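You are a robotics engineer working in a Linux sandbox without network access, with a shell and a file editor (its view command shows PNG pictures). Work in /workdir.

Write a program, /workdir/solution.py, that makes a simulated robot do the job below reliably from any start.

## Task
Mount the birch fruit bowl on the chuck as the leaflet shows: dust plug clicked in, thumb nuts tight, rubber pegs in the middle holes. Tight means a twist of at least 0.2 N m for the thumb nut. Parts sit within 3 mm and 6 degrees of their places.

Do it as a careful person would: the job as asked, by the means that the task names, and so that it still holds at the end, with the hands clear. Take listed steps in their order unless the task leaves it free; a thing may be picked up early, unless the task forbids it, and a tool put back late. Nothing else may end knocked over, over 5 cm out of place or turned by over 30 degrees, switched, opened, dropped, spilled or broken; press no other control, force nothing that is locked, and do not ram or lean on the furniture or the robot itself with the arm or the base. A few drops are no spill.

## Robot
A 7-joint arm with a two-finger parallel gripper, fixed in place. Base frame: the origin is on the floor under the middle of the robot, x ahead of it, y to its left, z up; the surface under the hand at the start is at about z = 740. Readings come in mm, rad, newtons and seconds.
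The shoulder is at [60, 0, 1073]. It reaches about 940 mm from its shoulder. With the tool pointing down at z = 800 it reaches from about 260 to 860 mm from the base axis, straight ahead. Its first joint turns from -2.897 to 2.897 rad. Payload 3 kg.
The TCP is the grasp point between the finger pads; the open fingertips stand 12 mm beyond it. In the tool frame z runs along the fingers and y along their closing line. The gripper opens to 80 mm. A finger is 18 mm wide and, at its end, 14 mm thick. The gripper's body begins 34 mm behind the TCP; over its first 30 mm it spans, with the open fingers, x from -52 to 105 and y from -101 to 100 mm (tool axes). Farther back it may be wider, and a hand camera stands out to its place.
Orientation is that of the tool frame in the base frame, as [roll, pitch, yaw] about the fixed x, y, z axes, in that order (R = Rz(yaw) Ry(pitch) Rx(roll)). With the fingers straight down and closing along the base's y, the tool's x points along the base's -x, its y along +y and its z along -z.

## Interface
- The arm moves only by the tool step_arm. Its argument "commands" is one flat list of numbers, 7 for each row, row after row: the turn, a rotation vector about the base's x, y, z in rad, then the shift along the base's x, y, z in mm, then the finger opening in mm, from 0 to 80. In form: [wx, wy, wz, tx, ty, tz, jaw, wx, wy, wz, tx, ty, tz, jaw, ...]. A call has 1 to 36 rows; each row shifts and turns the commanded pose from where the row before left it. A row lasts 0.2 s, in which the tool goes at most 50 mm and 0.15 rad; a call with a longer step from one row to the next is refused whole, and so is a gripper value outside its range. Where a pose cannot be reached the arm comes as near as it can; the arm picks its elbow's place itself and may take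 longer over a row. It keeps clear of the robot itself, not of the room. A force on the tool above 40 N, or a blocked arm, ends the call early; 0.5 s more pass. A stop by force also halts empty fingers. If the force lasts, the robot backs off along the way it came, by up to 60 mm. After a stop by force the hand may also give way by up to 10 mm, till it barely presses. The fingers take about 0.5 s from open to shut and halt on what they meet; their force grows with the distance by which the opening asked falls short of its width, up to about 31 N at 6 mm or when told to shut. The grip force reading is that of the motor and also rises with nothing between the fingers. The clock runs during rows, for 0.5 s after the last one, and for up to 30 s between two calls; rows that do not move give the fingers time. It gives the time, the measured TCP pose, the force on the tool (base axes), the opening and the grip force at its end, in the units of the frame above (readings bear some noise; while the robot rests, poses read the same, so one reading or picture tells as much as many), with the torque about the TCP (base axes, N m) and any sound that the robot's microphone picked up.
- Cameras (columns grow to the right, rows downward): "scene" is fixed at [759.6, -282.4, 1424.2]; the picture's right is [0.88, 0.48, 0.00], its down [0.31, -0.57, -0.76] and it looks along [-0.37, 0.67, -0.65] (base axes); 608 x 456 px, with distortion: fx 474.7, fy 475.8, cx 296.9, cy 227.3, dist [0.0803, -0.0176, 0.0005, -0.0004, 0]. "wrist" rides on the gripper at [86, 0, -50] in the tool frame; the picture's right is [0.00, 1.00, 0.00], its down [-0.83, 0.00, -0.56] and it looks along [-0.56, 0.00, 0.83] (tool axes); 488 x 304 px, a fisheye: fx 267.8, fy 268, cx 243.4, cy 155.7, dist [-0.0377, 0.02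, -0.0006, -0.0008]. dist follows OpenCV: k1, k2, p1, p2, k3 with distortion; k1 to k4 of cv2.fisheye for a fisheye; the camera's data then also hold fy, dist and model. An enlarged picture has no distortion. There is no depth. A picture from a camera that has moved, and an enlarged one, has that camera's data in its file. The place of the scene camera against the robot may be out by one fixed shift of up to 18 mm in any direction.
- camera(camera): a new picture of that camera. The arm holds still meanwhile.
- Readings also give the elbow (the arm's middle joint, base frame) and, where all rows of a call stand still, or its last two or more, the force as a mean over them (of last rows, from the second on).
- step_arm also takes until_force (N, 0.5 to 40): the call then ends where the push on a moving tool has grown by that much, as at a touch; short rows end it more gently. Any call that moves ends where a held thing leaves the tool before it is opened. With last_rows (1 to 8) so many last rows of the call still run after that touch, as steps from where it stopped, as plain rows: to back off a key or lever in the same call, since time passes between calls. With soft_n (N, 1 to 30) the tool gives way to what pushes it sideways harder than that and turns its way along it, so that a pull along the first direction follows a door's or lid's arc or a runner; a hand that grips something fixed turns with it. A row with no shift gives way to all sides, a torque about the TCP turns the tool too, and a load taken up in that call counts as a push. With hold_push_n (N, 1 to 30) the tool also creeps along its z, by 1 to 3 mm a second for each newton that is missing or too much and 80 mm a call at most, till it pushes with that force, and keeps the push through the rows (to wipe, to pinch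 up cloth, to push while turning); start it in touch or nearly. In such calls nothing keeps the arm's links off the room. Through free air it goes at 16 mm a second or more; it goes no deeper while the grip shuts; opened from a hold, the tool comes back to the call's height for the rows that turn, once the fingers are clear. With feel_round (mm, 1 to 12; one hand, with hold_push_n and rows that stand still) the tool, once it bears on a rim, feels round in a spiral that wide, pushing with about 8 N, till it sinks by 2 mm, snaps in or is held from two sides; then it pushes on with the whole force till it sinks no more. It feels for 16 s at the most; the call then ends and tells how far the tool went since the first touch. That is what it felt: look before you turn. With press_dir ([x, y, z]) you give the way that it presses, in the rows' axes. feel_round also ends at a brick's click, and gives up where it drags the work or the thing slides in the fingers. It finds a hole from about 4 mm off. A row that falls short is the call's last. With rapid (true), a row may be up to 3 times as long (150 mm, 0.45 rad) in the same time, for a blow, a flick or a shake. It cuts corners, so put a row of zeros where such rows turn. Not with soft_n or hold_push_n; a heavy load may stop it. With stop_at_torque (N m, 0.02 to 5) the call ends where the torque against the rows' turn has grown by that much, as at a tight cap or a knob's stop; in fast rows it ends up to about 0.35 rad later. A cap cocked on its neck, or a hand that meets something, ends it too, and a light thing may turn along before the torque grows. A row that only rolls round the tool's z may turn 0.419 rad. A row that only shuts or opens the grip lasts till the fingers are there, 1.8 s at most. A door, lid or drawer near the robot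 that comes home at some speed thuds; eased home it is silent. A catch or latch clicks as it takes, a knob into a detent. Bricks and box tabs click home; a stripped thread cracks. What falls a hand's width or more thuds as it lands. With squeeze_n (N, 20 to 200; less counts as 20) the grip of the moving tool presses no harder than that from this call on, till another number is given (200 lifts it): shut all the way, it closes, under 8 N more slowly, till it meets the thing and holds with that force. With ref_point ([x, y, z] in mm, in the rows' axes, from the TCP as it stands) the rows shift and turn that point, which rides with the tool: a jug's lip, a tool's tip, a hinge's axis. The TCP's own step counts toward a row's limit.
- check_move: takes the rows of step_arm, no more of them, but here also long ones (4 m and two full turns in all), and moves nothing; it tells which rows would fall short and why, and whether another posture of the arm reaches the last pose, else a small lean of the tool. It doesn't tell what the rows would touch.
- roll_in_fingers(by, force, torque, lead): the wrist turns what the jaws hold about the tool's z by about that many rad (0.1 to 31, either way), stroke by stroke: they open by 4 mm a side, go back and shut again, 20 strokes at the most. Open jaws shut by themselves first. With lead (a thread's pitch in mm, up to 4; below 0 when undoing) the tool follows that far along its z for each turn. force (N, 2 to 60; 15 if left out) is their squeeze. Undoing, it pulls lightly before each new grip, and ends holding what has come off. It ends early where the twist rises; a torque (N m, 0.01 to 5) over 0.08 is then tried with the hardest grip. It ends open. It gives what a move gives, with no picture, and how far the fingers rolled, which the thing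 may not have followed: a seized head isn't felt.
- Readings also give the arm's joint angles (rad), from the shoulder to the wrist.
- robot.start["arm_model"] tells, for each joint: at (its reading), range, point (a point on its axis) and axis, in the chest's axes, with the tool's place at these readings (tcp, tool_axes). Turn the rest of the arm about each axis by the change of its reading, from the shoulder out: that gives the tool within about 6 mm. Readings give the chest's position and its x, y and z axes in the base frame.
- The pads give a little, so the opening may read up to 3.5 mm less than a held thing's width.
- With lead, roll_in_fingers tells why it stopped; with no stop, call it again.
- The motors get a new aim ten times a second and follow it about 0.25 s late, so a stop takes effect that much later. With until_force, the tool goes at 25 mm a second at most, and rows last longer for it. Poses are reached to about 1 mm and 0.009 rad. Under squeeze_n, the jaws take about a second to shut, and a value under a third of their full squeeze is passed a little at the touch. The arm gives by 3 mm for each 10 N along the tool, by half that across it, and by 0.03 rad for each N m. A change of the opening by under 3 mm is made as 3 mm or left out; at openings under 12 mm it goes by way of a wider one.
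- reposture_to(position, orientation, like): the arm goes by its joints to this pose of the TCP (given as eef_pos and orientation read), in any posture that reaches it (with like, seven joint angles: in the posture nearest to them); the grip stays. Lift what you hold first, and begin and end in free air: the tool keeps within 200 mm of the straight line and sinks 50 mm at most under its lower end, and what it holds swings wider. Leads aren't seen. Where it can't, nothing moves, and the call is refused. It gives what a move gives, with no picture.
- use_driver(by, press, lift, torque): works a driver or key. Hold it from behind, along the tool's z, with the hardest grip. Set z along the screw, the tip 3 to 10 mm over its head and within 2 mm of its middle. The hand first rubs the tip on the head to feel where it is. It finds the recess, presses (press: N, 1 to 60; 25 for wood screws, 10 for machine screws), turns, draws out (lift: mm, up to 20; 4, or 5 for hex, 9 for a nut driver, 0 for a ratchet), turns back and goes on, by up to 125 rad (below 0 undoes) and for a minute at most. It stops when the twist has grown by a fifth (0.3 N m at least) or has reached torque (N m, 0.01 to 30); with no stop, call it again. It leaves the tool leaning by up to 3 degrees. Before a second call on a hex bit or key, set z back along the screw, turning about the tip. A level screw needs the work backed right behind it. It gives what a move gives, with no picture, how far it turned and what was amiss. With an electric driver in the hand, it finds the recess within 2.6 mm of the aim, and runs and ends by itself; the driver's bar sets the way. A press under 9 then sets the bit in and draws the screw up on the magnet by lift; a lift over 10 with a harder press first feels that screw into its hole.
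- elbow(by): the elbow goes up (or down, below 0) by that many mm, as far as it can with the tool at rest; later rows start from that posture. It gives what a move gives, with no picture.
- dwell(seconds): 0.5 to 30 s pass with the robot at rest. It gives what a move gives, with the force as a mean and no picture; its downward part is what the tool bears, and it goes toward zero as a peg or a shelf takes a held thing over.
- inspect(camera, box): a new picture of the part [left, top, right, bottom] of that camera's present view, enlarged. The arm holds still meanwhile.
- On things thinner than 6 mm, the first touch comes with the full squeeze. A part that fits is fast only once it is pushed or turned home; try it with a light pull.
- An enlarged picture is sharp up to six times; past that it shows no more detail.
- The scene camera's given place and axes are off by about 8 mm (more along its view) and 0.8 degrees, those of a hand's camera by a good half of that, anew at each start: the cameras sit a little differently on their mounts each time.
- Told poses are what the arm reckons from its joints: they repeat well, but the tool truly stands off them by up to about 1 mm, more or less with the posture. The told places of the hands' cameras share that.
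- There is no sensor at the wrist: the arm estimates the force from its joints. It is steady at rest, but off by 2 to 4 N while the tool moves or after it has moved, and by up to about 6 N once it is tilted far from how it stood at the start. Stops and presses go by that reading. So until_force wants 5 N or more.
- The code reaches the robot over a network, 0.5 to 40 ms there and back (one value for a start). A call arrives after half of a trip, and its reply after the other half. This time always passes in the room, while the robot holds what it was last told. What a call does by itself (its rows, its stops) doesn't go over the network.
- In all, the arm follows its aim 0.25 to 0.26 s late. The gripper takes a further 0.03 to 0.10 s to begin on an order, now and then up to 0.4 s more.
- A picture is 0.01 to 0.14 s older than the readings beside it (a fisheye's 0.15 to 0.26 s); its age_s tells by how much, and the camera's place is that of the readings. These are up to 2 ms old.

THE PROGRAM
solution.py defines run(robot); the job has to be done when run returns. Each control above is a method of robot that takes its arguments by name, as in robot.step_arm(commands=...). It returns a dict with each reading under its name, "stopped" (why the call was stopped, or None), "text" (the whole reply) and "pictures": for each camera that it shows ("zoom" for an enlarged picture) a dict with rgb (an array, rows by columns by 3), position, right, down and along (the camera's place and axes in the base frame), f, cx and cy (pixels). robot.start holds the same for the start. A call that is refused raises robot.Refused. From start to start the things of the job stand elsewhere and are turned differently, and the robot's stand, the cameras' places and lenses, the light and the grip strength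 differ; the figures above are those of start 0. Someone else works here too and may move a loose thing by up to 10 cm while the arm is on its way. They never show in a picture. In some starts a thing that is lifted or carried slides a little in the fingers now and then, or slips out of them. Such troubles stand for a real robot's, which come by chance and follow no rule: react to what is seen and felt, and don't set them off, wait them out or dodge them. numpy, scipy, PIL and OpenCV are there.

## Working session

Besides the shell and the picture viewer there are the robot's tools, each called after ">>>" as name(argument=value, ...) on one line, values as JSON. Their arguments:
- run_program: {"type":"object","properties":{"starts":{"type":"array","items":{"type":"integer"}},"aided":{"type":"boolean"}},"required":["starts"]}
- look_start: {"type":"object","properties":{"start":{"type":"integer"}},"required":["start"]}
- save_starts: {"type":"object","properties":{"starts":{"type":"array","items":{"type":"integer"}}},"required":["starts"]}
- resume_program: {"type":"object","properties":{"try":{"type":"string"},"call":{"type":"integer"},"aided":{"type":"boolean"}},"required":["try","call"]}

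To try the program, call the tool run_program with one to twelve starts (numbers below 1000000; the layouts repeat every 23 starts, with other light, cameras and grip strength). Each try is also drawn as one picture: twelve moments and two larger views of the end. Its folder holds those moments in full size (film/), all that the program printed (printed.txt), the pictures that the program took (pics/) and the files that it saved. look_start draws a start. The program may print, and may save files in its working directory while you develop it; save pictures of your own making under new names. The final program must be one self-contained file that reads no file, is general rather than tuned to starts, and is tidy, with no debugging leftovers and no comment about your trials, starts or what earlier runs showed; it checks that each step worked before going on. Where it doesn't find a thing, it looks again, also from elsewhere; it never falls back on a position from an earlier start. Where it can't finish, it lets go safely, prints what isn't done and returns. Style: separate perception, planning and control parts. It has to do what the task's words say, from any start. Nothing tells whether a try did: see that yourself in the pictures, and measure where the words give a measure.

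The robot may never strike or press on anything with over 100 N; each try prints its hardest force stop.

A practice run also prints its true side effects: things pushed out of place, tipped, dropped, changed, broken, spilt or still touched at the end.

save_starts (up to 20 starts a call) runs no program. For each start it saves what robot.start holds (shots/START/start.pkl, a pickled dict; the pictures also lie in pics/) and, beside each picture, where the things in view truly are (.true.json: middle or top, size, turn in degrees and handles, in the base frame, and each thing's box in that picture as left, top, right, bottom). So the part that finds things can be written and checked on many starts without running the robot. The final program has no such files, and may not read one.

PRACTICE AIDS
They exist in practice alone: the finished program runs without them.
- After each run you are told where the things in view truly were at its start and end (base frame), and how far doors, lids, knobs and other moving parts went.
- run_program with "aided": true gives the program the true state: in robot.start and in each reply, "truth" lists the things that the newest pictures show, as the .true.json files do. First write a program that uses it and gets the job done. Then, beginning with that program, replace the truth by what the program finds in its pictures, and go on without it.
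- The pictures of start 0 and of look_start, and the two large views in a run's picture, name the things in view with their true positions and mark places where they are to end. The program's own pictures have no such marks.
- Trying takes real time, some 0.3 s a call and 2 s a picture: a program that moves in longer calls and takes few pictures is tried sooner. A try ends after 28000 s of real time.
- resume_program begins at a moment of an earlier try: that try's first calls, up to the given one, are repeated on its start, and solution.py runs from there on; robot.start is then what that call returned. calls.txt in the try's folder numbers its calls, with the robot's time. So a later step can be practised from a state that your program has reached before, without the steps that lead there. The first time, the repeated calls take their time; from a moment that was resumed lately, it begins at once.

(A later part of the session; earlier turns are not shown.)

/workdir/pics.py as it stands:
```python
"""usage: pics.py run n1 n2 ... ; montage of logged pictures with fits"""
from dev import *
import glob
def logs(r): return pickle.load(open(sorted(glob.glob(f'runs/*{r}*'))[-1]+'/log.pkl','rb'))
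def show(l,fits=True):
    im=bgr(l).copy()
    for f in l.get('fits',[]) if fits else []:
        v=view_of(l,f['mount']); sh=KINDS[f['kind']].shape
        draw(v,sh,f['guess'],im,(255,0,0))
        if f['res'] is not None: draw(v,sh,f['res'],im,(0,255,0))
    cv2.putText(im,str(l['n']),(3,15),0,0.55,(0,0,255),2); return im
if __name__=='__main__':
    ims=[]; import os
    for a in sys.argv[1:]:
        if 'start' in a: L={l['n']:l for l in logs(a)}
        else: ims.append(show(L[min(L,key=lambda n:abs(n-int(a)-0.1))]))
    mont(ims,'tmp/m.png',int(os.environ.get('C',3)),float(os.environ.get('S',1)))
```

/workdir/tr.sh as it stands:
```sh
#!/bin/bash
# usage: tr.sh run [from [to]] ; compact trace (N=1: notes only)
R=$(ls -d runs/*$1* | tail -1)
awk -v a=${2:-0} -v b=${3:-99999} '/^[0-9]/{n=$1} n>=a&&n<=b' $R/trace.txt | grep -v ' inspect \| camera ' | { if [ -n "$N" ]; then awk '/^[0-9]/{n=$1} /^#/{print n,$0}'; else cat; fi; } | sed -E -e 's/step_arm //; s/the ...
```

View /workdir/runs/020_start23/film.png

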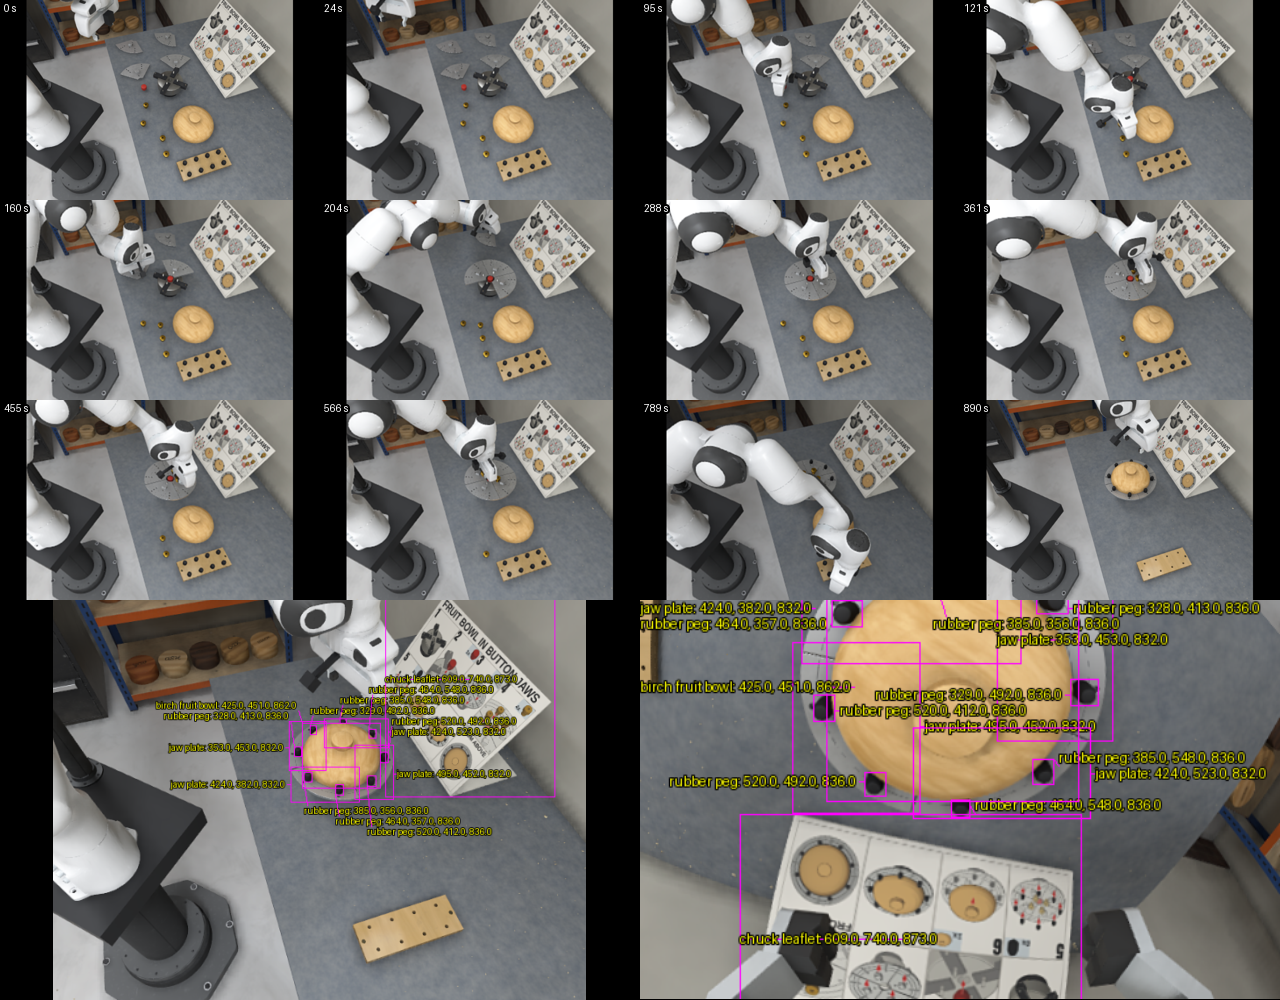

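```bash
cd /workdir && grep -n "40 N\|above" runs/020_start28/trace.txt | cut -c1-330; N=1 ./tr.sh 020_start28 43 310 | grep -v "CHUCK\|HELD\|LOWER\|PLACED" | awk '!s[$0]++' | cut -c1-130 | head -50; echo; grep "stop_at_torque" runs/020_start27/trace.txt | sed -E 's/step_arm //; s/, /,/g; s/\{.*\} -> t [0-9.]* //; s/F \[[^]]*\]//; s/q7 [-0-9.]*//; s/the torque[^"]*/TQ/' | cut -c1-150 | head -24
```

```text
100:77 step_arm 2r d=[0.0, 0.0, 0.0] j=0  -> t 148.0 [449.3, 530.3, 762.2] [3.136, 0.0, -2.519] F [0.9, -2.2, 0.0] T [0.08, -0.06, 0.07] w 26.6 5.0 q7 0.553 ['mean force: [1.21, -2.25, 3.06]', 'stops so far: 1, the hardest at 40 N', 'stopped in row 1: the force on the tool passed its limit at 40 N (the readings are from after th
101:78 step_arm 2r d=[0.0, 0.0, 0.0] j=36  -> t 148.9 [449.3, 530.3, 762.3] [3.136, 0.0, -2.519] F [1.0, -2.3, -0.5] T [0.14, -0.05, 0.05] w 36.1 0.1 q7 0.553 ['mean force: [0.98, -2.35, -0.47]', 'stops so far: 1, the hardest at 40 N']
102:79 step_arm 4r d=[0.2, -0.2, 55.0] j=36  -> t 150.2 [449.1, 530.1, 817.0] [3.136, 0.0, -2.519] F [2.3, -1.6, -0.2] T [0.17, 0.01, 0.2] w 36.1 0.1 q7 0.531 ['stops so far: 1, the hardest at 40 N']
105:80 step_arm 5r d=[-0.2, 0.5, -0.6] j=36  -> t 154.2 [449.1, 530.1, 816.9] [3.136, 0.0, -2.519] F [2.2, -1.6, -0.3] T [0.15, 0.02, 0.2] w 36.1 0.0 q7 0.531 ['stops so far: 1, the hardest at 40 N']
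109:82 step_arm 3r d=[0.5, -0.0, -55.5] j=36 {'until_force': 8.0} -> t 157.5 [450.2, 530.1, 761.1] [3.136, 0.0, -2.519] F [0.3, 0.2, -0.2] T [0.13, 0.09, 0.25] w 36.1 0.1 q7 0.548 ['stops so far: 1, the hardest at 40 N']
110:83 step_arm 2r d=[0.0, 0.0, 0.0] j=0  -> t 158.7 [450.2, 530.0, 761.1] [3.138, 0.0, -2.519] F [-0.2, -1.3, -0.5] T [0.17, -0.15, 0.31] w 21.8 40.5 q7 0.55 ['mean force: [0.19, -0.14, -0.11]', 'stops so far: 1, the hardest at 40 N']
111:84 step_arm 3r d=[-0.6, 0.1, 12.3] j=0  -> t 159.8 [448.8, 530.0, 773.3] [3.136, -0.002, -2.519] F [1.4, -0.7, -1.9] T [0.17, 0.03, 0.24] w 21.8 39.6 q7 0.545 ['stops so far: 1, the hardest at 40 N']
112:85 step_arm 13r d=[-23.2, -82.8, 106.8] j=0  -> t 162.9 [425.1, 447.7, 880.0] [3.138, 0.0, -1.583] F [1.1, -1.8, -1.3] T [0.22, 0.04, 0.13] w 21.8 40.3 q7 -0.429 ['stops so far: 1, the hardest at 40 N']
113:86 elbow {'by': 150} -> t 164.0 [425.3, 447.8, 880.5] [3.138, 0.0, -1.574] F [1.6, -2.6, -3.7] T [0.18, 0.03, 0.13] w 21.8 40.4 q7 -0.525 ['out of reach, approached as far as the arm can: row 1', 'stops so far: 1, the hardest at 40 N']
117:88 step_arm 4r d=[-0.3, 0.6, -12.8] j=0  -> t 165.4 [425.7, 448.7, 867.2] [3.138, 0.0, -1.574] F [2.2, -2.5, -1.7] T [0.25, 0.11, 0.4] w 21.8 39.5 q7 -0.513 ['stops so far: 1, the hardest at 40 N']
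118:89 step_arm 8r d=[-0.7, -0.3, -27.0] j=0 {'until_force': 8.0} -> t 166.4 [425.8, 448.7, 864.9] [3.138, 0.0, -1.574] F [0.6, -1.4, -2.1] T [0.07, 0.05, 0.26] w 21.8 40.0 q7 -0.511 ['stops so far: 1, the hardest at 40 N', "stopped in row 3: the force on the tool changed by as much as was asked; the commanded pose now lies on t
119:90 step_arm 3r d=[0.0, 0.0, 0.0] j=0 {'hold_push_n': 10, 'feel_round': 3, 'press_dir': [0, 0, -1]} -> t 170.5 [424.8, 447.2, 843.2] [-3.141, 0.016, -1.583] F [0.9, -2.4, -3.6] T [0.12, 0.09, 0.15] w 21.8 40.1 q7 -0.49 ['mean force: [0.92, -1.96, 2.68]', 'the tool went since the first touch: [-1.2, -1.7, -21.6]', 'stops so fa
121:91 step_arm 2r d=[0.0, 0.0, 0.0] j=30  -> t 171.6 [424.8, 447.3, 843.2] [-3.141, 0.016, -1.583] F [0.9, -2.4, -0.9] T [0.13, 0.1, 0.16] w 29.7 0.1 q7 -0.49 ['mean force: [0.89, -2.42, -1.35]', 'stops so far: 1, the hardest at 40 N']
122:92 step_arm 4r d=[-0.0, -0.9, 55.0] j=30  -> t 173.0 [425.3, 446.3, 897.5] [-3.141, 0.018, -1.583] F [2.1, -1.4, -1.0] T [-0.19, 0.3, -0.02] w 29.7 0.0 q7 -0.539 ['stops so far: 1, the hardest at 40 N']
126:94 step_arm 14r d=[-168.0, -9.2, -81.1] j=36  -> t 177.2 [257.0, 437.8, 816.6] [3.14, 0.0, -2.824] F [1.9, -2.4, 1.3] T [0.18, 0.12, 0.31] w 36.7 0.1 q7 1.012 ['stops so far: 1, the hardest at 40 N']
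130:96 step_arm 3r d=[-0.8, -1.5, -55.2] j=36 {'until_force': 8.0} -> t 180.3 [255.9, 436.4, 761.5] [3.14, 0.0, -2.816] F [1.2, -1.8, 1.0] T [0.13, -0.02, 0.3] w 36.7 0.1 q7 1.08 ['stops so far: 1, the hardest at 40 N']
131:97 step_arm 2r d=[0.0, 0.0, 0.0] j=0  -> t 181.4 [255.9, 436.3, 761.5] [3.14, 0.0, -2.816] F [0.8, -2.3, 2.3] T [0.13, 0.18, 0.35] w 18.7 39.5 q7 1.082 ['mean force: [1.12, -1.82, 1.17]', 'stops so far: 1, the hardest at 40 N']
132:98 step_arm 2r d=[0.3, 0.0, 11.9] j=0  -> t 182.3 [256.5, 435.7, 772.5] [-3.141, 0.0, -2.816] F [0.9, -1.9, -2.8] T [0.15, -0.04, 0.19] w 18.7 39.7 q7 1.066 ['stops so far: 1, the hardest at 40 N']
133:99 step_arm 18r d=[-46.0, 31.0, 3.0] j=0  -> t 186.4 [210.3, 467.5, 776.3] [-3.14, -0.001, -1.119] F [3.0, -1.1, -1.5] T [0.18, 0.21, 0.15] w 18.7 40.2 q7 -0.307 ['stops so far: 1, the hardest at 40 N']
134:100 elbow {'by': 150} -> t 187.4 [210.9, 467.2, 776.3] [-3.14, -0.002, -1.11] F [2.6, -2.0, -1.1] T [0.04, 0.13, 0.2] w 18.7 40.3 q7 -0.422 ['out of reach, approached as far as the arm can: row 1', 'stops so far: 1, the hardest at 40 N']
137:102 step_arm 4r d=[-1.5, -0.3, -11.7] j=0  -> t 188.8 [209.0, 467.3, 765.4] [-3.14, -0.002, -1.11] F [2.2, -1.7, -2.4] T [0.28, 0.25, 0.18] w 18.7 40.0 q7 -0.4 ['stops so far: 1, the hardest at 40 N']
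138:103 step_arm 3r d=[0.4, -0.4, -5.3] j=0 {'until_force': 8.0} -> t 189.9 [209.6, 466.8, 761.6] [-3.14, -0.002, -1.11] F [1.8, -0.7, 2.3] T [-0.02, -0.06, 0.24] w 18.7 39.8 q7 -0.398 ['stops so far: 1, the hardest at 40 N']
140:104 step_arm 2r d=[0.0, 0.0, 0.0] j=30  -> t 191.4 [209.6, 466.5, 761.7] [-3.14, -0.002, -1.11] F [1.6, -2.0, -0.3] T [0.1, 0.13, 0.26] w 29.7 0.1 q7 -0.396 ['mean force: [1.58, -2.0, -0.73]', 'stops so far: 1, the hardest at 40 N']
141:105 step_arm 4r d=[-0.1, 0.1, 55.0] j=30  -> t 192.7 [209.2, 466.1, 814.6] [-3.14, -0.002, -1.11] F [1.3, -0.9, -1.0] T [0.04, -0.01, 0.04] w 29.7 0.1 q7 -0.485 ['stops so far: 1, the hardest at 40 N']
145:107 step_arm 15r d=[1.4, 0.2, 1.8] j=36  -> t 198.7 [210.5, 466.6, 815.9] [3.142, -0.003, 0.454] F [1.7, -2.0, 1.2] T [0.17, 0.1, 0.27] w 36.7 0.0 q7 -1.859 ['mean force: [1.62, -1.79, 1.19]', 'stops so far: 1, the hardest at 40 N']
146:108 elbow {'by': 150} -> t 200.1 [210.4, 466.8, 816.0] [-3.14, -0.003, 0.452] F [1.9, -2.5, 1.6] T [0.36, 0.22, 0.23] w 36.7 0.1 q7 -2.171 ['out of reach, approached as far as the arm can: row 1', 'stops so far: 1, the hardest at 40 N']
150:110 step_arm 3r d=[0.4, -0.9, -54.6] j=36 {'until_force': 8.0} -> t 203.2 [211.0, 465.6, 761.3] [3.142, -0.003, 0.452] F [1.4, -0.6, 1.1] T [-0.03, 0.12, 0.17] w 36.7 0.0 q7 -2.098 ['stops so far: 1, the hardest at 40 N']
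151:111 step_arm 2r d=[0.0, 0.0, 0.0] j=0  -> t 204.3 [211.0, 465.6, 761.6] [-3.14, -0.003, 0.452] F [0.0, -1.5, 4.9] T [-0.21, 0.34, 0.21] w 21.8 40.1 q7 -2.096 ['mean force: [1.09, -0.68, 2.02]', 'stops so far: 1, the hardest at 40 N']
152:112 step_arm 2r d=[-0.2, 0.3, 11.8] j=0  -> t 205.2 [211.1, 466.3, 773.3] [-3.14, -0.005, 0.454] F [-0.6, -0.1, -3.0] T [-0.11, -0.26, 0.07] w 21.8 39.6 q7 -2.107 ['stops so far: 1, the hardest at 40 N']
153:113 step_arm 32r d=[279.0, -84.6, 107.3] j=0  -> t 212.3 [489.5, 380.4, 880.6] [-3.141, -0.004, 3.135] F [2.8, -2.0, -2.1] T [0.11, 0.29, 0.29] w 21.8 40.0 q7 0.654 ['stops so far: 1, the hardest at 40 N']
157:115 step_arm 4r d=[-1.1, 1.5, -10.5] j=0  -> t 213.7 [488.1, 381.5, 870.0] [-3.14, -0.004, 3.128] F [2.1, -0.6, -1.9] T [0.0, 0.17, 0.28] w 21.8 40.0 q7 0.661 ['stops so far: 1, the hardest at 40 N']
158:116 step_arm 8r d=[0.3, 0.4, -27.4] j=0 {'until_force': 8.0} -> t 215.6 [488.4, 381.7, 851.8] [-3.14, -0.004, 3.128] F [2.3, -0.3, -1.0] T [-0.02, 0.1, 0.32] w 21.8 39.8 q7 0.654 ['stops so far: 1, the hardest at 40 N', "stopped in row 7: the force on the tool changed by as much as was asked; the commanded pose now lies on t
159:117 step_arm 3r d=[0.0, 0.0, 0.0] j=0 {'hold_push_n': 10, 'feel_round': 3, 'press_dir': [0, 0, -1]} -> t 220.6 [488.5, 381.4, 843.9] [-3.141, 0.002, 3.135] F [3.2, -1.2, -2.8] T [0.05, 0.27, 0.12] w 21.8 40.5 q7 0.648 ['mean force: [0.96, -1.22, 5.23]', 'the tool went since the first touch: [0.1, -0.5, -7.8]', 'stops so far:
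161:118 step_arm 2r d=[0.0, 0.0, 0.0] j=30  -> t 221.7 [488.5, 381.5, 844.0] [-3.141, 0.002, 3.135] F [3.0, -1.5, 0.0] T [0.1, 0.23, 0.0] w 29.7 0.0 q7 0.648 ['mean force: [3.07, -1.52, -0.45]', 'stops so far: 1, the hardest at 40 N']
162:119 step_arm 4r d=[-0.1, 0.0, 55.0] j=30  -> t 223.0 [489.2, 381.4, 898.4] [3.14, 0.012, 3.142] F [1.0, -2.2, 0.3] T [0.38, -0.01, 0.17] w 29.7 0.1 q7 0.672 ['stops so far: 1, the hardest at 40 N']
166:121 step_arm 16r d=[-206.1, 344.5, -82.0] j=36  -> t 229.0 [282.5, 726.0, 816.6] [3.135, 0.003, -2.833] F [-0.2, -0.9, 0.5] T [0.11, 0.13, 0.1] w 36.7 0.1 q7 0.96 ['stops so far: 1, the hardest at 40 N']
170:123 step_arm 3r d=[0.0, -1.6, -55.2] j=36 {'until_force': 8.0} -> t 232.1 [282.6, 724.6, 761.3] [3.135, 0.003, -2.824] F [1.4, -1.8, 2.0] T [0.35, 0.01, 0.38] w 36.7 0.1 q7 0.951 ['stops so far: 1, the hardest at 40 N']
171:124 step_arm 2r d=[0.0, 0.0, 0.0] j=0  -> t 233.2 [282.6, 724.5, 761.3] [3.135, 0.003, -2.824] F [1.4, -1.4, 2.0] T [0.29, 0.24, 0.41] w 21.8 40.5 q7 0.953 ['mean force: [1.19, -1.98, 2.41]', 'stops so far: 1, the hardest at 40 N']
172:125 step_arm 3r d=[-0.1, -0.1, 12.1] j=0  -> t 234.3 [282.7, 724.1, 773.5] [3.135, 0.003, -2.824] F [1.5, -0.5, -1.8] T [-0.15, 0.12, 0.16] w 21.8 40.2 q7 0.951 ['stops so far: 1, the hardest at 40 N']
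173:126 step_arm 27r d=[77.7, -342.0, 106.8] j=0  -> t 240.3 [360.4, 382.2, 880.8] [3.136, 0.003, 0.002] F [2.9, -2.6, -1.3] T [0.25, 0.09, 0.2] w 21.8 40.3 q7 -2.143 ['stops so far: 1, the hardest at 40 N']
177:128 step_arm 4r d=[-1.0, 0.0, -12.4] j=0  -> t 241.7 [359.7, 382.1, 867.9] [3.136, 0.002, 0.004] F [2.1, -2.7, -1.7] T [0.27, 0.13, 0.27] w 21.8 40.0 q7 -2.122 ['stops so far: 1, the hardest at 40 N']
178:129 step_arm 8r d=[-0.3, 0.1, -27.0] j=0 {'until_force': 8.0} -> t 243.5 [360.1, 382.0, 850.5] [3.136, 0.003, 0.004] F [2.2, -3.1, -2.2] T [-0.05, 0.44, 0.14] w 21.8 40.0 q7 -2.107 ['stops so far: 1, the hardest at 40 N', "stopped in row 7: the force on the tool changed by as much as was asked; the commanded pose now lies on
179:130 step_arm 3r d=[0.0, 0.0, 0.0] j=0 {'hold_push_n': 10, 'feel_round': 3, 'press_dir': [0, 0, -1]} -> t 249.4 [360.1, 381.1, 842.5] [-3.14, 0.002, -0.004] F [1.7, -1.9, -2.5] T [0.2, 0.06, 0.22] w 21.8 40.2 q7 -2.091 ['mean force: [1.31, -3.81, 5.61]', 'the tool went since the first touch: [0.0, -0.8, -0.1]', 'stops so far:
181:131 step_arm 2r d=[0.0, 0.0, 0.0] j=30  -> t 250.6 [360.1, 381.1, 842.5] [3.141, 0.002, -0.004] F [1.8, -2.4, 0.2] T [0.21, 0.03, 0.26] w 29.7 0.0 q7 -2.089 ['mean force: [1.75, -2.32, -0.26]', 'stops so far: 1, the hardest at 40 N']
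182:132 step_arm 4r d=[0.1, 0.0, 55.0] j=30  -> t 251.9 [360.0, 380.9, 897.5] [3.141, 0.002, -0.004] F [2.0, -1.0, -0.6] T [-0.18, 0.32, 0.16] w 29.7 0.0 q7 -2.176 ['stops so far: 1, the hardest at 40 N']
186:134 step_arm 27r d=[-274.7, 183.4, -81.1] j=36  -> t 260.5 [85.3, 563.6, 816.4] [-3.14, 0.004, -3.031] F [3.0, -0.1, -0.1] T [0.13, 0.24, 0.26] w 36.7 0.0 q7 1.592 ['stops so far: 1, the hardest at 40 N']
190:136 step_arm 3r d=[0.2, 0.1, -55.0] j=36 {'until_force': 8.0} -> t 263.6 [85.7, 563.8, 761.6] [-3.14, 0.004, -3.031] F [2.9, -2.0, 0.8] T [0.02, 0.19, 0.44] w 36.7 0.0 q7 1.627 ['stops so far: 1, the hardest at 40 N']
191:137 step_arm 2r d=[0.0, 0.0, 0.0] j=0  -> t 264.9 [85.7, 563.7, 761.6] [-3.14, 0.002, -3.031] F [2.8, -1.7, 0.8] T [0.09, 0.3, 0.45] w 21.8 40.1 q7 1.627 ['mean force: [2.83, -2.08, 1.15]', 'stops so far: 1, the hardest at 40 N']
192:138 step_arm 2r d=[-0.2, -0.0, 11.8] j=0  -> t 265.8 [85.7, 562.9, 773.5] [-3.14, 0.004, -3.031] F [1.1, -1.4, -0.1] T [0.19, -0.32, 0.0] w 21.8 39.7 q7 1.621 ['stops so far: 1, the hardest at 40 N']
193:139 step_arm 17r d=[339.4, -245.6, 107.1] j=0  -> t 269.8 [424.9, 318.1, 880.6] [3.14, 0.002, -1.574] F [1.3, -2.6, -1.4] T [0.13, 0.03, 0.35] w 21.8 39.8 q7 -0.822 ['stops so far: 1, the hardest at 40 N']
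197:141 step_arm 4r d=[-1.0, -0.1, -10.4] j=0  -> t 271.2 [423.0, 318.2, 869.9] [-3.135, 0.003, -1.574] F [0.6, 0.1, -2.4] T [0.09, -0.16, 0.24] w 21.8 39.9 q7 -0.803 ['stops so far: 1, the hardest at 40 N']
198:142 step_arm 8r d=[0.9, -0.2, -27.2] j=0 {'until_force': 8.0} -> t 273.0 [424.4, 318.2, 851.7] [-3.135, 0.003, -1.574] F [0.8, -1.9, 1.8] T [0.15, 0.06, 0.28] w 21.8 39.4 q7 -0.789 ['stops so far: 1, the hardest at 40 N', "stopped in row 7: the force on the tool changed by as much as was asked; the commanded pose now lies on
199:143 step_arm 3r d=[0.0, 0.0, 0.0] j=0 {'hold_push_n': 10, 'feel_round': 3, 'press_dir': [0, 0, -1]} -> t 279.2 [424.8, 317.8, 843.8] [-3.14, -0.003, -1.56] F [3.4, -1.4, -2.4] T [0.32, 0.25, 0.2] w 21.8 39.6 q7 -0.796 ['mean force: [3.22, -3.48, 5.38]', 'the tool went since the first touch: [0.4, -0.6, -7.8]', 'stops so far:
201:144 step_arm 2r d=[0.0, 0.0, 0.0] j=30  -> t 280.3 [424.8, 317.8, 843.8] [-3.14, -0.002, -1.56] F [2.5, -1.9, 0.1] T [0.26, 0.3, 0.32] w 29.7 0.0 q7 -0.798 ['mean force: [2.69, -1.88, -0.23]', 'stops so far: 1, the hardest at 40 N']
202:145 step_arm 4r d=[-0.1, 0.1, 55.0] j=30  -> t 281.6 [424.6, 317.9, 898.7] [-3.14, -0.002, -1.56] F [1.7, -1.1, -0.3] T [-0.08, 0.24, 0.2] w 29.7 0.0 q7 -0.836 ['stops so far: 1, the hardest at 40 N']
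206:147 step_arm 10r d=[-20.8, -182.8, -77.8] j=41  -> t 286.1 [403.9, 135.0, 820.6] [-3.138, 0.002, -1.567] F [1.4, -3.0, -0.3] T [0.27, 0.01, 0.24] w 40.7 0.0 q7 -1.199 ['stops so far: 1, the hardest at 40 N']
210:149 step_arm 3r d=[-0.0, 1.5, -54.7] j=41 {'until_force': 8.0} -> t 289.3 [403.6, 135.8, 766.3] [-3.138, 0.002, -1.567] F [3.3, -1.6, 1.3] T [0.13, 0.45, 0.39] w 40.7 0.0 q7 -1.182 ['stops so far: 1, the hardest at 40 N']
211:150 step_arm 2r d=[0.0, 0.0, 0.0] j=0  -> t 290.4 [403.6, 135.8, 766.2] [-3.138, 0.002, -1.567] F [3.3, -1.7, 1.3] T [0.13, 0.47, 0.4] w 24.4 40.2 q7 -1.182 ['mean force: [3.33, -1.62, 1.27]', 'stops so far: 1, the hardest at 40 N']
212:151 step_arm 2r d=[0.3, 0.7, 11.7] j=0  -> t 291.3 [404.1, 136.6, 778.2] [-3.138, 0.002, -1.567] F [1.5, -0.9, 1.7] T [0.11, 0.08, 0.06] w 24.4 40.0 q7 -1.18 ['stops so far: 1, the hardest at 40 N']
213:152 step_arm 14r d=[21.1, 282.6, 107.0] j=0  -> t 294.6 [425.5, 419.9, 884.7] [-3.14, -0.002, -1.95] F [3.4, -0.9, -0.4] T [0.15, 0.18, 0.43] w 24.4 40.0 q7 -0.253 ['stops so far: 1, the hardest at 40 N']
217:154 step_arm 3r d=[-0.8, -1.7, -9.7] j=0  -> t 295.9 [424.6, 417.8, 875.1] [-3.14, -0.002, -1.95] F [1.4, -2.7, 0.2] T [0.27, -0.07, 0.25] w 24.4 39.9 q7 -0.248 ['stops so far: 1, the hardest at 40 N']
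218:155 step_arm 5r d=[0.1, 0.4, -13.6] j=0 {'until_force': 8.0} -> t 297.4 [424.7, 419.6, 862.5] [-3.14, 0.002, -1.949] F [2.0, 1.7, -0.1] T [0.41, 0.13, 0.29] w 24.4 39.8 q7 -0.241 ['stops so far: 1, the hardest at 40 N']
220:156 step_arm 2r d=[0.0, 0.0, 0.0] j=34  -> t 298.5 [424.9, 418.6, 861.6] [-3.14, 0.002, -1.949] F [0.8, -1.3, -0.5] T [0.21, 0.08, 0.35] w 33.4 0.0 q7 -0.241 ['mean force: [1.0, -0.85, -0.39]', 'stops so far: 1, the hardest at 40 N']
221:157 step_arm 4r d=[-0.1, -0.1, 55.0] j=34  -> t 299.8 [424.7, 418.4, 916.3] [-3.14, 0.002, -1.949] F [0.8, -1.5, -0.1] T [0.15, -0.05, 0.21] w 33.4 0.0 q7 -0.272 ['stops so far: 1, the hardest at 40 N']
224:159 step_arm 21r d=[0.8, 1.5, -21.9] j=34  -> t 304.6 [424.4, 420.9, 893.9] [3.142, -0.002, 0.8] F [2.2, -2.0, -0.4] T [0.07, 0.25, 0.09] w 33.4 0.0 q7 -2.866 ['stops so far: 1, the hardest at 40 N']
< truncated lines 66-158 >
...hardest at 40 N']
336:260 step_arm 2r d=[0.0, 0.0, 0.0] j=34  -> t 542.1 [462.8, 381.3, 859.8] [-3.14, -0.002, -1.122] F [3.3, -2.4, -1.3] T [0.18, 0.31, 0.19] w 33.4 0.1 q7 -1.326 ['mean force: [3.23, -2.45, -1.4]', 'stops so far: 1, the hardest at 40 N']
337:261 step_arm 4r d=[-0.1, 0.1, 55.0] j=34  -> t 543.4 [463.1, 381.5, 914.4] [-3.14, -0.002, -1.122] F [2.6, 0.1, -0.2] T [0.05, 0.05, 0.11] w 33.4 0.0 q7 -1.3 ['stops so far: 1, the hardest at 40 N']
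341:263 step_arm 17r d=[38.9, -340.2, -93.5] j=41  -> t 548.9 [501.3, 42.1, 820.4] [-3.141, 0.0, -2.619] F [1.6, -0.6, -1.1] T [0.08, 0.23, 0.31] w 40.5 0.0 q7 -0.656 ['stops so far: 1, the hardest at 40 N']
345:265 step_arm 3r d=[-2.0, -0.0, -54.5] j=41 {'until_force': 8.0} -> t 552.0 [499.5, 42.1, 766.3] [-3.141, 0.0, -2.619] F [2.9, -0.6, 0.7] T [0.21, 0.41, 0.16] w 40.5 0.0 q7 -0.787 ['stops so far: 1, the hardest at 40 N']
346:266 step_arm 2r d=[0.0, 0.0, 0.0] j=0  -> t 553.1 [499.5, 42.2, 766.3] [-3.141, 0.001, -2.619] F [3.1, -0.3, 0.8] T [0.19, 0.41, 0.14] w 24.4 40.3 q7 -0.785 ['mean force: [3.02, -0.45, 0.73]', 'stops so far: 1, the hardest at 40 N']
347:267 step_arm 2r d=[-0.2, -0.1, 11.6] j=0  -> t 554.0 [498.9, 41.9, 778.0] [-3.141, 0.0, -2.619] F [2.4, -2.1, -0.7] T [0.08, 0.0, 0.23] w 24.4 39.9 q7 -0.761 ['stops so far: 1, the hardest at 40 N']
348:268 step_arm 16r d=[-111.5, 340.3, 107.3] j=0  -> t 557.8 [388.3, 382.1, 885.6] [-3.14, 0.005, -1.838] F [2.0, -1.7, -0.5] T [0.11, 0.08, 0.3] w 24.4 39.5 q7 -0.497 ['stops so far: 1, the hardest at 40 N']
352:270 step_arm 4r d=[-1.4, -0.7, -10.8] j=0  -> t 559.2 [386.9, 381.5, 874.2] [-3.14, 0.005, -1.838] F [4.1, -2.2, 0.1] T [0.32, 0.34, 0.25] w 24.4 39.9 q7 -0.501 ['stops so far: 1, the hardest at 40 N']
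353:271 step_arm 5r d=[-0.0, -0.1, -12.9] j=0 {'until_force': 8.0} -> t 560.8 [387.0, 382.3, 862.7] [-3.14, 0.005, -1.838] F [2.9, 0.4, 0.6] T [-0.01, 0.11, 0.28] w 24.4 40.1 q7 -0.51 ['stops so far: 1, the hardest at 40 N', "stopped in row 5: the force on the tool changed by as much as was asked; the commanded pose now lies on 
355:272 step_arm 2r d=[0.0, 0.0, 0.0] j=34  -> t 561.9 [387.0, 382.3, 862.7] [-3.14, 0.005, -1.838] F [2.7, 0.4, 0.4] T [0.0, 0.1, 0.27] w 33.4 0.1 q7 -0.51 ['mean force: [2.77, 0.48, 0.4]', 'stops so far: 1, the hardest at 40 N']
356:273 step_arm 4r d=[-0.2, -0.2, 55.0] j=34  -> t 563.2 [386.7, 381.8, 917.5] [-3.138, 0.01, -1.838] F [2.6, -1.5, -0.4] T [0.15, 0.11, 0.25] w 33.4 0.0 q7 -0.468 ['stops so far: 1, the hardest at 40 N']
359:275 step_arm 20r d=[0.7, 0.3, -23.1] j=34  -> t 567.7 [386.8, 381.7, 895.2] [-3.14, 0.007, 0.805] F [1.5, -1.0, 1.4] T [-0.14, 0.14, 0.28] w 33.4 0.1 q7 -3.087 ['stops so far: 1, the hardest at 40 N']
360:276 step_arm 4r d=[0.6, 0.4, -35.8] j=34 {'until_force': 8.0} -> t 569.9 [387.2, 382.1, 859.5] [-3.14, 0.007, 0.803] F [2.5, -1.2, -1.1] T [-0.11, 0.26, 0.27] w 33.4 0.0 q7 -3.084 ['stops so far: 1, the hardest at 40 N']
361:277 step_arm 13r d=[0.0, 0.0, -0.7] j=0 {'stop_at_torque': 0.22} -> t 573.4 [386.4, 382.0, 859.0] [-3.14, 0.007, 2.484] F [-1.1, -0.6, 1.6] T [-0.05, -0.02, 0.21] w 24.6 39.9 q7 1.243 ['stops so far: 1, the hardest at 40 N']
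362:278 step_arm 13r d=[0.0, 0.0, 0.0] j=34  -> t 577.1 [387.0, 381.9, 858.0] [-3.14, 0.007, 0.815] F [0.9, -1.9, -1.3] T [0.21, 0.18, 0.08] w 33.7 0.1 q7 -3.094 ['stops so far: 1, the hardest at 40 N']
363:279 step_arm 1r d=[0.4, 0.2, 1.4] j=34  -> t 577.9 [387.2, 382.1, 859.3] [-3.14, 0.005, 0.808] F [1.3, -1.8, -0.7] T [0.0, 0.18, 0.21] w 33.7 0.0 q7 -3.089 ['stops so far: 1, the hardest at 40 N']
364:280 step_arm 13r d=[0.0, 0.0, -0.7] j=0 {'stop_at_torque': 0.22} -> t 581.6 [386.6, 382.1, 858.4] [3.142, 0.003, 2.485] F [0.1, -1.8, 0.1] T [0.42, 0.26, 0.08] w 24.6 39.6 q7 1.251 ['stops so far: 1, the hardest at 40 N']
365:281 step_arm 13r d=[0.0, 0.0, 0.0] j=34  -> t 584.9 [387.9, 382.1, 858.5] [3.14, 0.002, 0.817] F [2.4, -1.1, 1.4] T [-0.15, 0.22, 0.18] w 33.7 0.0 q7 -3.089 ['stops so far: 1, the hardest at 40 N']
366:282 step_arm 1r d=[-0.5, -0.0, 0.9] j=34  -> t 585.6 [387.5, 382.4, 859.5] [3.14, 0.002, 0.808] F [2.5, -1.2, 1.1] T [0.12, 0.27, 0.13] w 33.7 0.1 q7 -3.082 ['stops so far: 1, the hardest at 40 N']
367:283 step_arm 13r d=[0.0, 0.0, -0.7] j=0 {'stop_at_torque': 0.22} -> t 591.3 [386.3, 382.2, 858.8] [-3.138, 0.003, 2.489] F [-1.2, -3.7, 4.2] T [0.31, 0.06, 0.25] w 24.4 40.3 q7 1.258 ['stops so far: 1, the hardest at 40 N']
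368:284 step_arm 13r d=[0.0, 0.0, 0.0] j=34  -> t 595.0 [387.1, 382.9, 857.7] [3.14, 0.007, 0.817] F [2.3, -2.0, 0.0] T [0.15, 0.3, 0.27] w 33.4 0.1 q7 -3.077 ['stops so far: 1, the hardest at 40 N']
369:285 step_arm 1r d=[0.3, -0.8, 1.7] j=34  -> t 595.8 [387.3, 381.5, 859.6] [3.14, 0.005, 0.808] F [2.5, -2.8, 0.4] T [0.26, 0.33, 0.14] w 33.4 0.1 q7 -3.072 ['stops so far: 1, the hardest at 40 N']
370:286 step_arm 13r d=[0.0, 0.0, -0.7] j=0 {'stop_at_torque': 0.22} -> t 600.3 [386.7, 381.9, 859.0] [3.14, 0.005, 2.487] F [-0.6, -1.3, -0.8] T [0.14, 0.21, 0.14] w 24.6 39.3 q7 1.269 ['stops so far: 1, the hardest at 40 N']
371:287 step_arm 13r d=[0.0, 0.0, 0.0] j=34  -> t 603.4 [387.5, 381.3, 858.5] [3.14, 0.003, 0.815] F [3.4, -1.2, 0.0] T [0.02, 0.23, 0.13] w 33.7 0.0 q7 -3.077 ['stops so far: 1, the hardest at 40 N']
372:288 step_arm 1r d=[-0.1, 0.8, 0.9] j=34  -> t 604.1 [387.3, 382.9, 859.3] [3.14, 0.003, 0.806] F [1.9, -1.1, 0.1] T [0.04, 0.12, 0.04] w 33.7 0.0 q7 -3.065 ['stops so far: 1, the hardest at 40 N']
373:289 step_arm 13r d=[0.0, 0.0, -0.7] j=0 {'stop_at_torque': 0.22} -> t 605.7 [388.0, 381.7, 859.2] [3.141, 0.004, 0.064] F [3.4, -2.0, 1.6] T [0.04, 0.19, 0.26] w 24.6 39.9 q7 -2.358 ['stops so far: 1, the hardest at 40 N', 'stopped in row 4: the torque grew by the amount asked; the commanded pose is now the measured one']
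374:290 step_arm 3r d=[0.0, 0.0, 0.0] j=34  -> t 606.8 [387.6, 382.2, 859.4] [3.138, 0.002, 0.81] F [3.0, -2.3, 0.2] T [0.3, 0.04, 0.33] w 33.7 0.0 q7 -3.049 ['stops so far: 1, the hardest at 40 N']
375:291 step_arm 1r d=[-0.2, -0.1, 0.0] j=34  -> t 607.5 [387.6, 382.2, 859.3] [3.14, 0.002, 0.803] F [3.2, -2.1, 0.3] T [0.32, 0.13, 0.22] w 33.7 0.2 q7 -3.042 ['stops so far: 1, the hardest at 40 N']
376:292 step_arm 36r d=[0.0, 0.0, -0.6] j=0 {'stop_at_torque': 0.22} -> t 616.6 [385.9, 381.8, 858.9] [-3.138, -0.002, 2.952] F [-3.0, -0.9, 1.2] T [0.15, 0.02, 0.18] w 24.6 39.8 q7 0.864 ['stops so far: 1, the hardest at 40 N']
377:293 step_arm 4r d=[0.0, 0.0, -0.1] j=0 {'stop_at_torque': 0.22} -> t 618.4 [386.1, 382.2, 858.8] [-3.14, -0.004, 2.48] F [3.5, -1.5, 0.6] T [0.11, 0.33, 0.41] w 24.6 40.0 q7 1.281 ['stops so far: 1, the hardest at 40 N', 'stopped in row 4: the torque grew by the amount asked; the commanded pose is now the measured one']
378:294 step_arm 13r d=[0.0, 0.0, 0.0] j=34  -> t 621.5 [386.0, 382.1, 859.0] [3.142, -0.004, 0.813] F [2.7, -2.2, -0.2] T [0.08, 0.33, 0.32] w 33.7 0.1 q7 -3.063 ['stops so far: 1, the hardest at 40 N']
379:295 step_arm 1r d=[1.4, -0.0, 0.4] j=34  -> t 622.2 [387.4, 382.3, 859.2] [-3.142, -0.004, 0.799] F [1.8, -1.7, -0.5] T [0.04, 0.18, 0.28] w 33.7 0.0 q7 -3.051 ['stops so far: 1, the hardest at 40 N']
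380:296 step_arm 13r d=[0.0, 0.0, -0.7] j=0 {'stop_at_torque': 0.22} -> t 625.5 [386.1, 382.2, 858.4] [-3.14, -0.009, 2.48] F [-1.8, -2.8, 0.8] T [0.16, 0.23, 0.24] w 24.6 39.8 q7 1.279 ['stops so far: 1, the hardest at 40 N']
381:297 step_arm 13r d=[0.0, 0.0, 0.0] j=34  -> t 629.1 [387.3, 382.5, 857.3] [-3.14, -0.01, 0.822] F [1.6, -1.3, 0.7] T [0.04, 0.14, 0.29] w 33.7 0.0 q7 -3.056 ['stops so far: 1, the hardest at 40 N']
382:298 step_arm 1r d=[0.1, -0.4, 2.1] j=34  -> t 629.8 [387.0, 381.9, 860.1] [-3.14, 0.0, 0.799] F [1.1, -1.7, 0.3] T [0.27, 0.07, 0.07] w 33.7 0.0 q7 -3.037 ['stops so far: 1, the hardest at 40 N']
383:299 step_arm 13r d=[0.0, 0.0, -0.7] j=0 {'stop_at_torque': 0.22} -> t 631.9 [387.5, 381.4, 860.1] [-3.14, -0.007, -0.314] F [2.0, -0.8, 1.1] T [0.25, 0.03, 0.29] w 24.4 39.9 q7 -1.967 ['stops so far: 1, the hardest at 40 N', 'stopped in row 6: the torque grew by the amount asked; the commanded pose is now the measured one']
384:300 step_arm 4r d=[0.0, 0.0, 0.0] j=34  -> t 633.4 [388.0, 381.4, 860.2] [3.14, -0.009, 0.801] F [2.0, -2.2, -0.5] T [0.29, 0.25, 0.27] w 33.4 0.0 q7 -3.039 ['stops so far: 1, the hardest at 40 N']
385:301 step_arm 1r d=[-0.6, 0.7, -0.8] j=34  -> t 634.1 [387.1, 382.4, 859.0] [-3.136, -0.003, 0.798] F [3.5, -1.9, -1.0] T [0.14, 0.24, 0.14] w 33.4 0.0 q7 -3.044 ['stops so far: 1, the hardest at 40 N']
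386:302 step_arm 36r d=[0.0, 0.0, -0.6] j=0 {'stop_at_torque': 0.22} -> t 638.9 [387.2, 381.6, 858.8] [3.141, 0.005, -0.213] F [3.2, 0.2, -1.4] T [0.02, 0.35, 0.21] w 24.6 40.3 q7 -2.072 ['stops so far: 1, the hardest at 40 N', 'stopped in row 11: the torque grew by the amount asked; the commanded pose is now the measured one']
387:303 step_arm 18r d=[0.0, 0.0, 0.0] j=0  -> t 643.0 [386.8, 381.4, 858.6] [-3.141, 0.007, -1.913] F [2.4, -1.4, 1.0] T [0.12, 0.33, 0.15] w 24.6 39.9 q7 -0.452 ['stops so far: 1, the hardest at 40 N']
388:304 step_arm 2r d=[0.0, 0.0, 0.0] j=34  -> t 643.9 [386.8, 381.4, 858.6] [-3.141, 0.007, -1.913] F [2.3, -1.5, 1.0] T [0.14, 0.32, 0.16] w 33.7 0.0 q7 -0.452 ['mean force: [2.26, -1.5, 1.04]', 'stops so far: 1, the hardest at 40 N']
389:305 step_arm 4r d=[-0.2, -0.4, 55.0] j=34  -> t 645.2 [386.9, 380.9, 913.6] [-3.141, 0.007, -1.913] F [2.9, -1.6, -0.6] T [0.17, 0.24, 0.31] w 33.7 0.0 q7 -0.403 ['stops so far: 1, the hardest at 40 N']
413:307 step_arm 2r d=[0.0, 0.0, 0.0] j=50  -> t 664.2 [386.9, 381.0, 913.5] [-3.141, 0.007, -1.913] F [2.7, -1.5, -0.6] T [0.18, 0.22, 0.3] w 49.5 0.1 q7 -0.403 ['mean force: [2.71, -1.54, -0.58]', 'stops so far: 1, the hardest at 40 N']
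414:308 step_arm 4r d=[0.0, 0.0, 100.0] j=50  -> t 665.5 [386.3, 380.8, 1014.2] [-3.141, 0.007, -1.913] F [2.1, -1.3, -0.8] T [0.16, 0.19, 0.31] w 49.5 0.1 q7 -0.353 ['stops so far: 1, the hardest at 40 N']
43 # SIGHT dust plug True [285.16 296.83 759.43] [(0.98,1.0)]
43 # PLAN c1 pitch 0.00 w 0.1 -> -0.2 out 0 goal [425. 382. 813.]
58 # NEXT thumb nut [368. 336. 760.] aside
61 # SIGHT thumb nut True [362.59 334.84 759.93] [(0.94,1.0)]
61 # PLAN c41 pitch 0.75 w 3.1 -> 0.4 out 0 goal [405. 137. 739.]
72 # SIGHT thumb nut True [403.75 135.15 759.93] [(0.79,1.0)]
72 # NEXT jaw plate [449. 531. 755.] 
74 # SIGHT jaw plate True [448.88 530.56 755.43] [(1.0,0.97)]
74 # PLAN c11 pitch 0.00 w -0.3 -> 0.7 out 0 goal [425. 382. 821.]
79 # PRINT jaw plate: the fingers did not shut on the jaw plate
79 # NEXT jaw plate [449. 531. 755.] 
80 # SIGHT jaw plate True [449.58 530.1 755.43] [(1.0,0.97)]
80 # PLAN c11 pitch 0.00 w -0.3 -> 0.7 out 0 goal [425. 382. 821.]
92 # NEXT jaw plate [257. 437. 755.] aside
94 # SIGHT jaw plate True [256.21 436.33 755.43] [(1.0,0.97)]
94 # PLAN c3 pitch 0.00 w -0.8 -> 0.8 out 0 goal [268. 496. 739.]
105 # SIGHT jaw plate True [210.58 466.32 755.43] [(0.81,0.95)]
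105 # NEXT jaw plate [211. 466. 755.] 
108 # SIGHT jaw plate True [210.82 465.87 755.43] [(0.97,0.97)]
108 # PLAN c3 pitch 0.00 w 2.3 -> -0.7 out 0 goal [425. 382. 821.]
119 # NEXT jaw plate [283. 726. 755.] 
121 # SIGHT jaw plate True [282.51 724.41 755.43] [(0.88,0.97)]
121 # PLAN c3 pitch 0.00 w -1.0 -> 2.2 out 0 goal [425. 382. 821.]
132 # NEXT jaw plate [ 85. 564. 755.] 
134 # SIGHT jaw plate True [ 85.53 563.68 755.43] [(1.0,1.0)]
134 # PLAN c2 pitch 0.00 w -1.4 -> 0.9 out 0 goal [425. 382. 821.]
145 # NEXT thumb nut [404. 135. 760.] 
147 # SIGHT thumb nut True [403.9 136.55 759.93] [(0.94,1.0)]
147 # PLAN c1 pitch 0.00 w 1.2 -> 0.3 out 0 goal [425. 420. 835.]
200 # NEXT thumb nut [457. 79. 760.] 
202 # SIGHT thumb nut True [454.93 79.58 759.93] [(0.94,1.0)]
202 # PLAN c1 pitch 0.00 w 0.6 -> 0.0 out 0 goal [463. 382. 835.]
261 # NEXT thumb nut [502. 41. 760.] 
263 # SIGHT thumb nut True [499.34 42.07 759.93] [(0.89,1.0)]
263 # PLAN c0 pitch 0.00 w 0.4 -> 0.4 out 0 goal [387. 382. 835.]
305 # NEXT thumb nut [405. 281. 760.] aside
305 # PRINT thumb nut: the thumb nut can't be taken where it is
305 # PRINT Stopped: gave up at the thumb nut. Not done: thumb nut,rubber peg,fruit bowl

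161 13r d=[0.0,0.0,-0.7] j=0 [597.0,-56.4,859.0] [3.14,-0.005,1.513]  T [-0.11,-0.22,-0.04] w 24.8 25.3  
164 13r d=[0.0,0.0,-0.7] j=0 [597.0,-56.6,858.9] [-3.14,-0.004,1.513]  T [-0.04,0.03,0.07] w 24.8 25.3  
167 13r d=[0.0,0.0,-0.7] j=0 [597.1,-56.1,858.7] [3.141,-0.007,1.517]  T [-0.04,-0.16,0.08] w 25.1 25.6  
170 13r d=[0.0,0.0,-0.7] j=0 [597.0,-56.1,858.4] [-3.14,-0.004,1.519]  T [-0.06,-0.07,0.0] w 24.8 24.9  
173 13r d=[0.0,0.0,-0.7] j=0 [597.0,-57.0,858.6] [-3.141,-0.005,1.518]  T [-0.11,-0.09,-0.04] w 24.8 25.2  
176 13r d=[0.0,0.0,-0.7] j=0 [597.9,-57.7,859.3] [3.137,0.002,-0.534]  T [-0.08,-0.1,-0.09] w 24.4 24.8  ['stopped in row 4: TQ
179 36r d=[0.0,0.0,-0.6] j=0 [596.8,-56.6,858.9] [-3.138,-0.002,1.986]  T [0.03,-0.18,0.04] w 24.8 25.1  
180 4r d=[0.0,0.0,-0.1] j=0 [597.1,-56.5,858.8] [-3.138,-0.004,1.515]  T [-0.14,-0.24,0.01] w 24.8 25.1  
183 13r d=[0.0,0.0,-0.7] j=0 [597.1,-56.1,858.6] [-3.138,-0.002,1.511]  T [-0.06,0.04,-0.07] w 24.8 25.4  
186 13r d=[0.0,0.0,-0.7] j=0 [597.4,-56.5,859.1] [-3.14,-0.002,1.51]  T [-0.16,-0.09,-0.01] w 24.8 25.0  
189 13r d=[0.0,0.0,-0.7] j=0 [597.3,-57.6,859.7] [-3.14,-0.002,-1.047]  T [0.07,0.1,-0.04] w 24.8 25.5  ['stopped in row 4: TQ
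192 36r d=[0.0,0.0,-0.6] j=0 [597.9,-58.0,859.7] [-3.14,0.0,-0.707]  T [0.21,-0.3,-0.04] w 24.8 24.9  ['stopped in row 7: TQ
212 13r d=[0.0,0.0,-0.7] j=0 [597.3,-2.8,858.8] [-3.136,0.005,1.622]  T [-0.06,0.05,0.07] w 24.8 25.1  
215 13r d=[0.0,0.0,-0.7] j=0 [597.0,-2.4,858.7] [-3.14,-0.001,1.616]  T [-0.12,-0.17,-0.04] w 24.8 25.0  
218 13r d=[0.0,0.0,-0.7] j=0 [597.0,-2.9,858.3] [-3.136,0.002,1.615]  T [-0.06,-0.1,-0.09] w 24.8 24.8  
221 13r d=[0.0,0.0,-0.7] j=0 [597.0,-2.6,859.7] [-3.138,-0.002,1.616]  T [-0.06,-0.17,-0.1] w 24.8 24.7  
224 13r d=[0.0,0.0,-0.7] j=0 [597.0,-2.3,858.5] [-3.136,0.002,1.618]  T [0.04,-0.29,-0.03] w 25.1 25.4  
227 13r d=[0.0,0.0,-0.7] j=0 [597.0,-2.2,858.7] [-3.135,0.0,1.613]  T [-0.13,-0.15,-0.02] w 24.8 25.2  
230 13r d=[0.0,0.0,-0.7] j=0 [598.1,-3.8,859.5] [-3.14,0.0,-0.265]  T [-0.1,-0.08,-0.1] w 24.8 24.6  ['stopped in row 3: TQ
233 36r d=[0.0,0.0,-0.6] j=0 [596.7,-2.5,859.0] [-3.14,-0.004,2.087]  T [0.03,-0.1,0.0] w 25.1 24.8  
234 4r d=[0.0,0.0,-0.1] j=0 [597.1,-2.4,858.9] [-3.14,-0.005,1.616]  T [0.06,-0.21,0.0] w 25.1 25.1  
237 13r d=[0.0,0.0,-0.7] j=0 [597.2,-3.5,859.4] [-3.14,0.001,2.093]  T [-0.18,-0.09,0.03] w 24.8 25.0  ['stopped in row 13: TQ
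240 36r d=[0.0,0.0,-0.6] j=0 [596.9,-4.0,858.9] [-3.14,-0.003,-1.726]  T [0.0,-0.07,0.03] w 24.8 24.9  ['stopped in row 17: TQ
243 13r d=[0.0,0.0,-0.7] j=0 [598.1,-3.6,859.3] [-3.136,-0.003,-0.133]  T [0.01,-0.17,0.13] w 24.8 25.2  ['stopped in row 3: TQ
```

```bash
cd /workdir && python3 pics.py 020_start27 315 317 319 485 020_start28 306 020_start23 443; N=1 ./tr.sh 020_start27 318 345 | cut -c1-120 | head
```

```text
318 # STOCK thumb nut [[456.0,-326.0]]
318 # NEXT thumb nut [ 456. -326. 760.] 
320 # SIGHT thumb nut True [ 456.37 -325.45 760. ] [(0.89,1.0)]
320 # PLAN c1 pitch 0.00 w 0.2 -> 0.7 out 0 goal [544. -3. 836.]
325 # HELD thumb nut [(0.91,0.62),(0.91,0.62)] [-0.17 -0.7 0.03] [ 0. -0. 0.]
325 # CHUCK [(0.76,0.49)] [-0.54 -0.82 0.56] 5
329 # LOWER short -0.7
331 # PLACED thumb nut [(0.95,1.0),(0.95,1.0),(0.95,1.0)] [ 0.28 0.01 -0.55] 4
```

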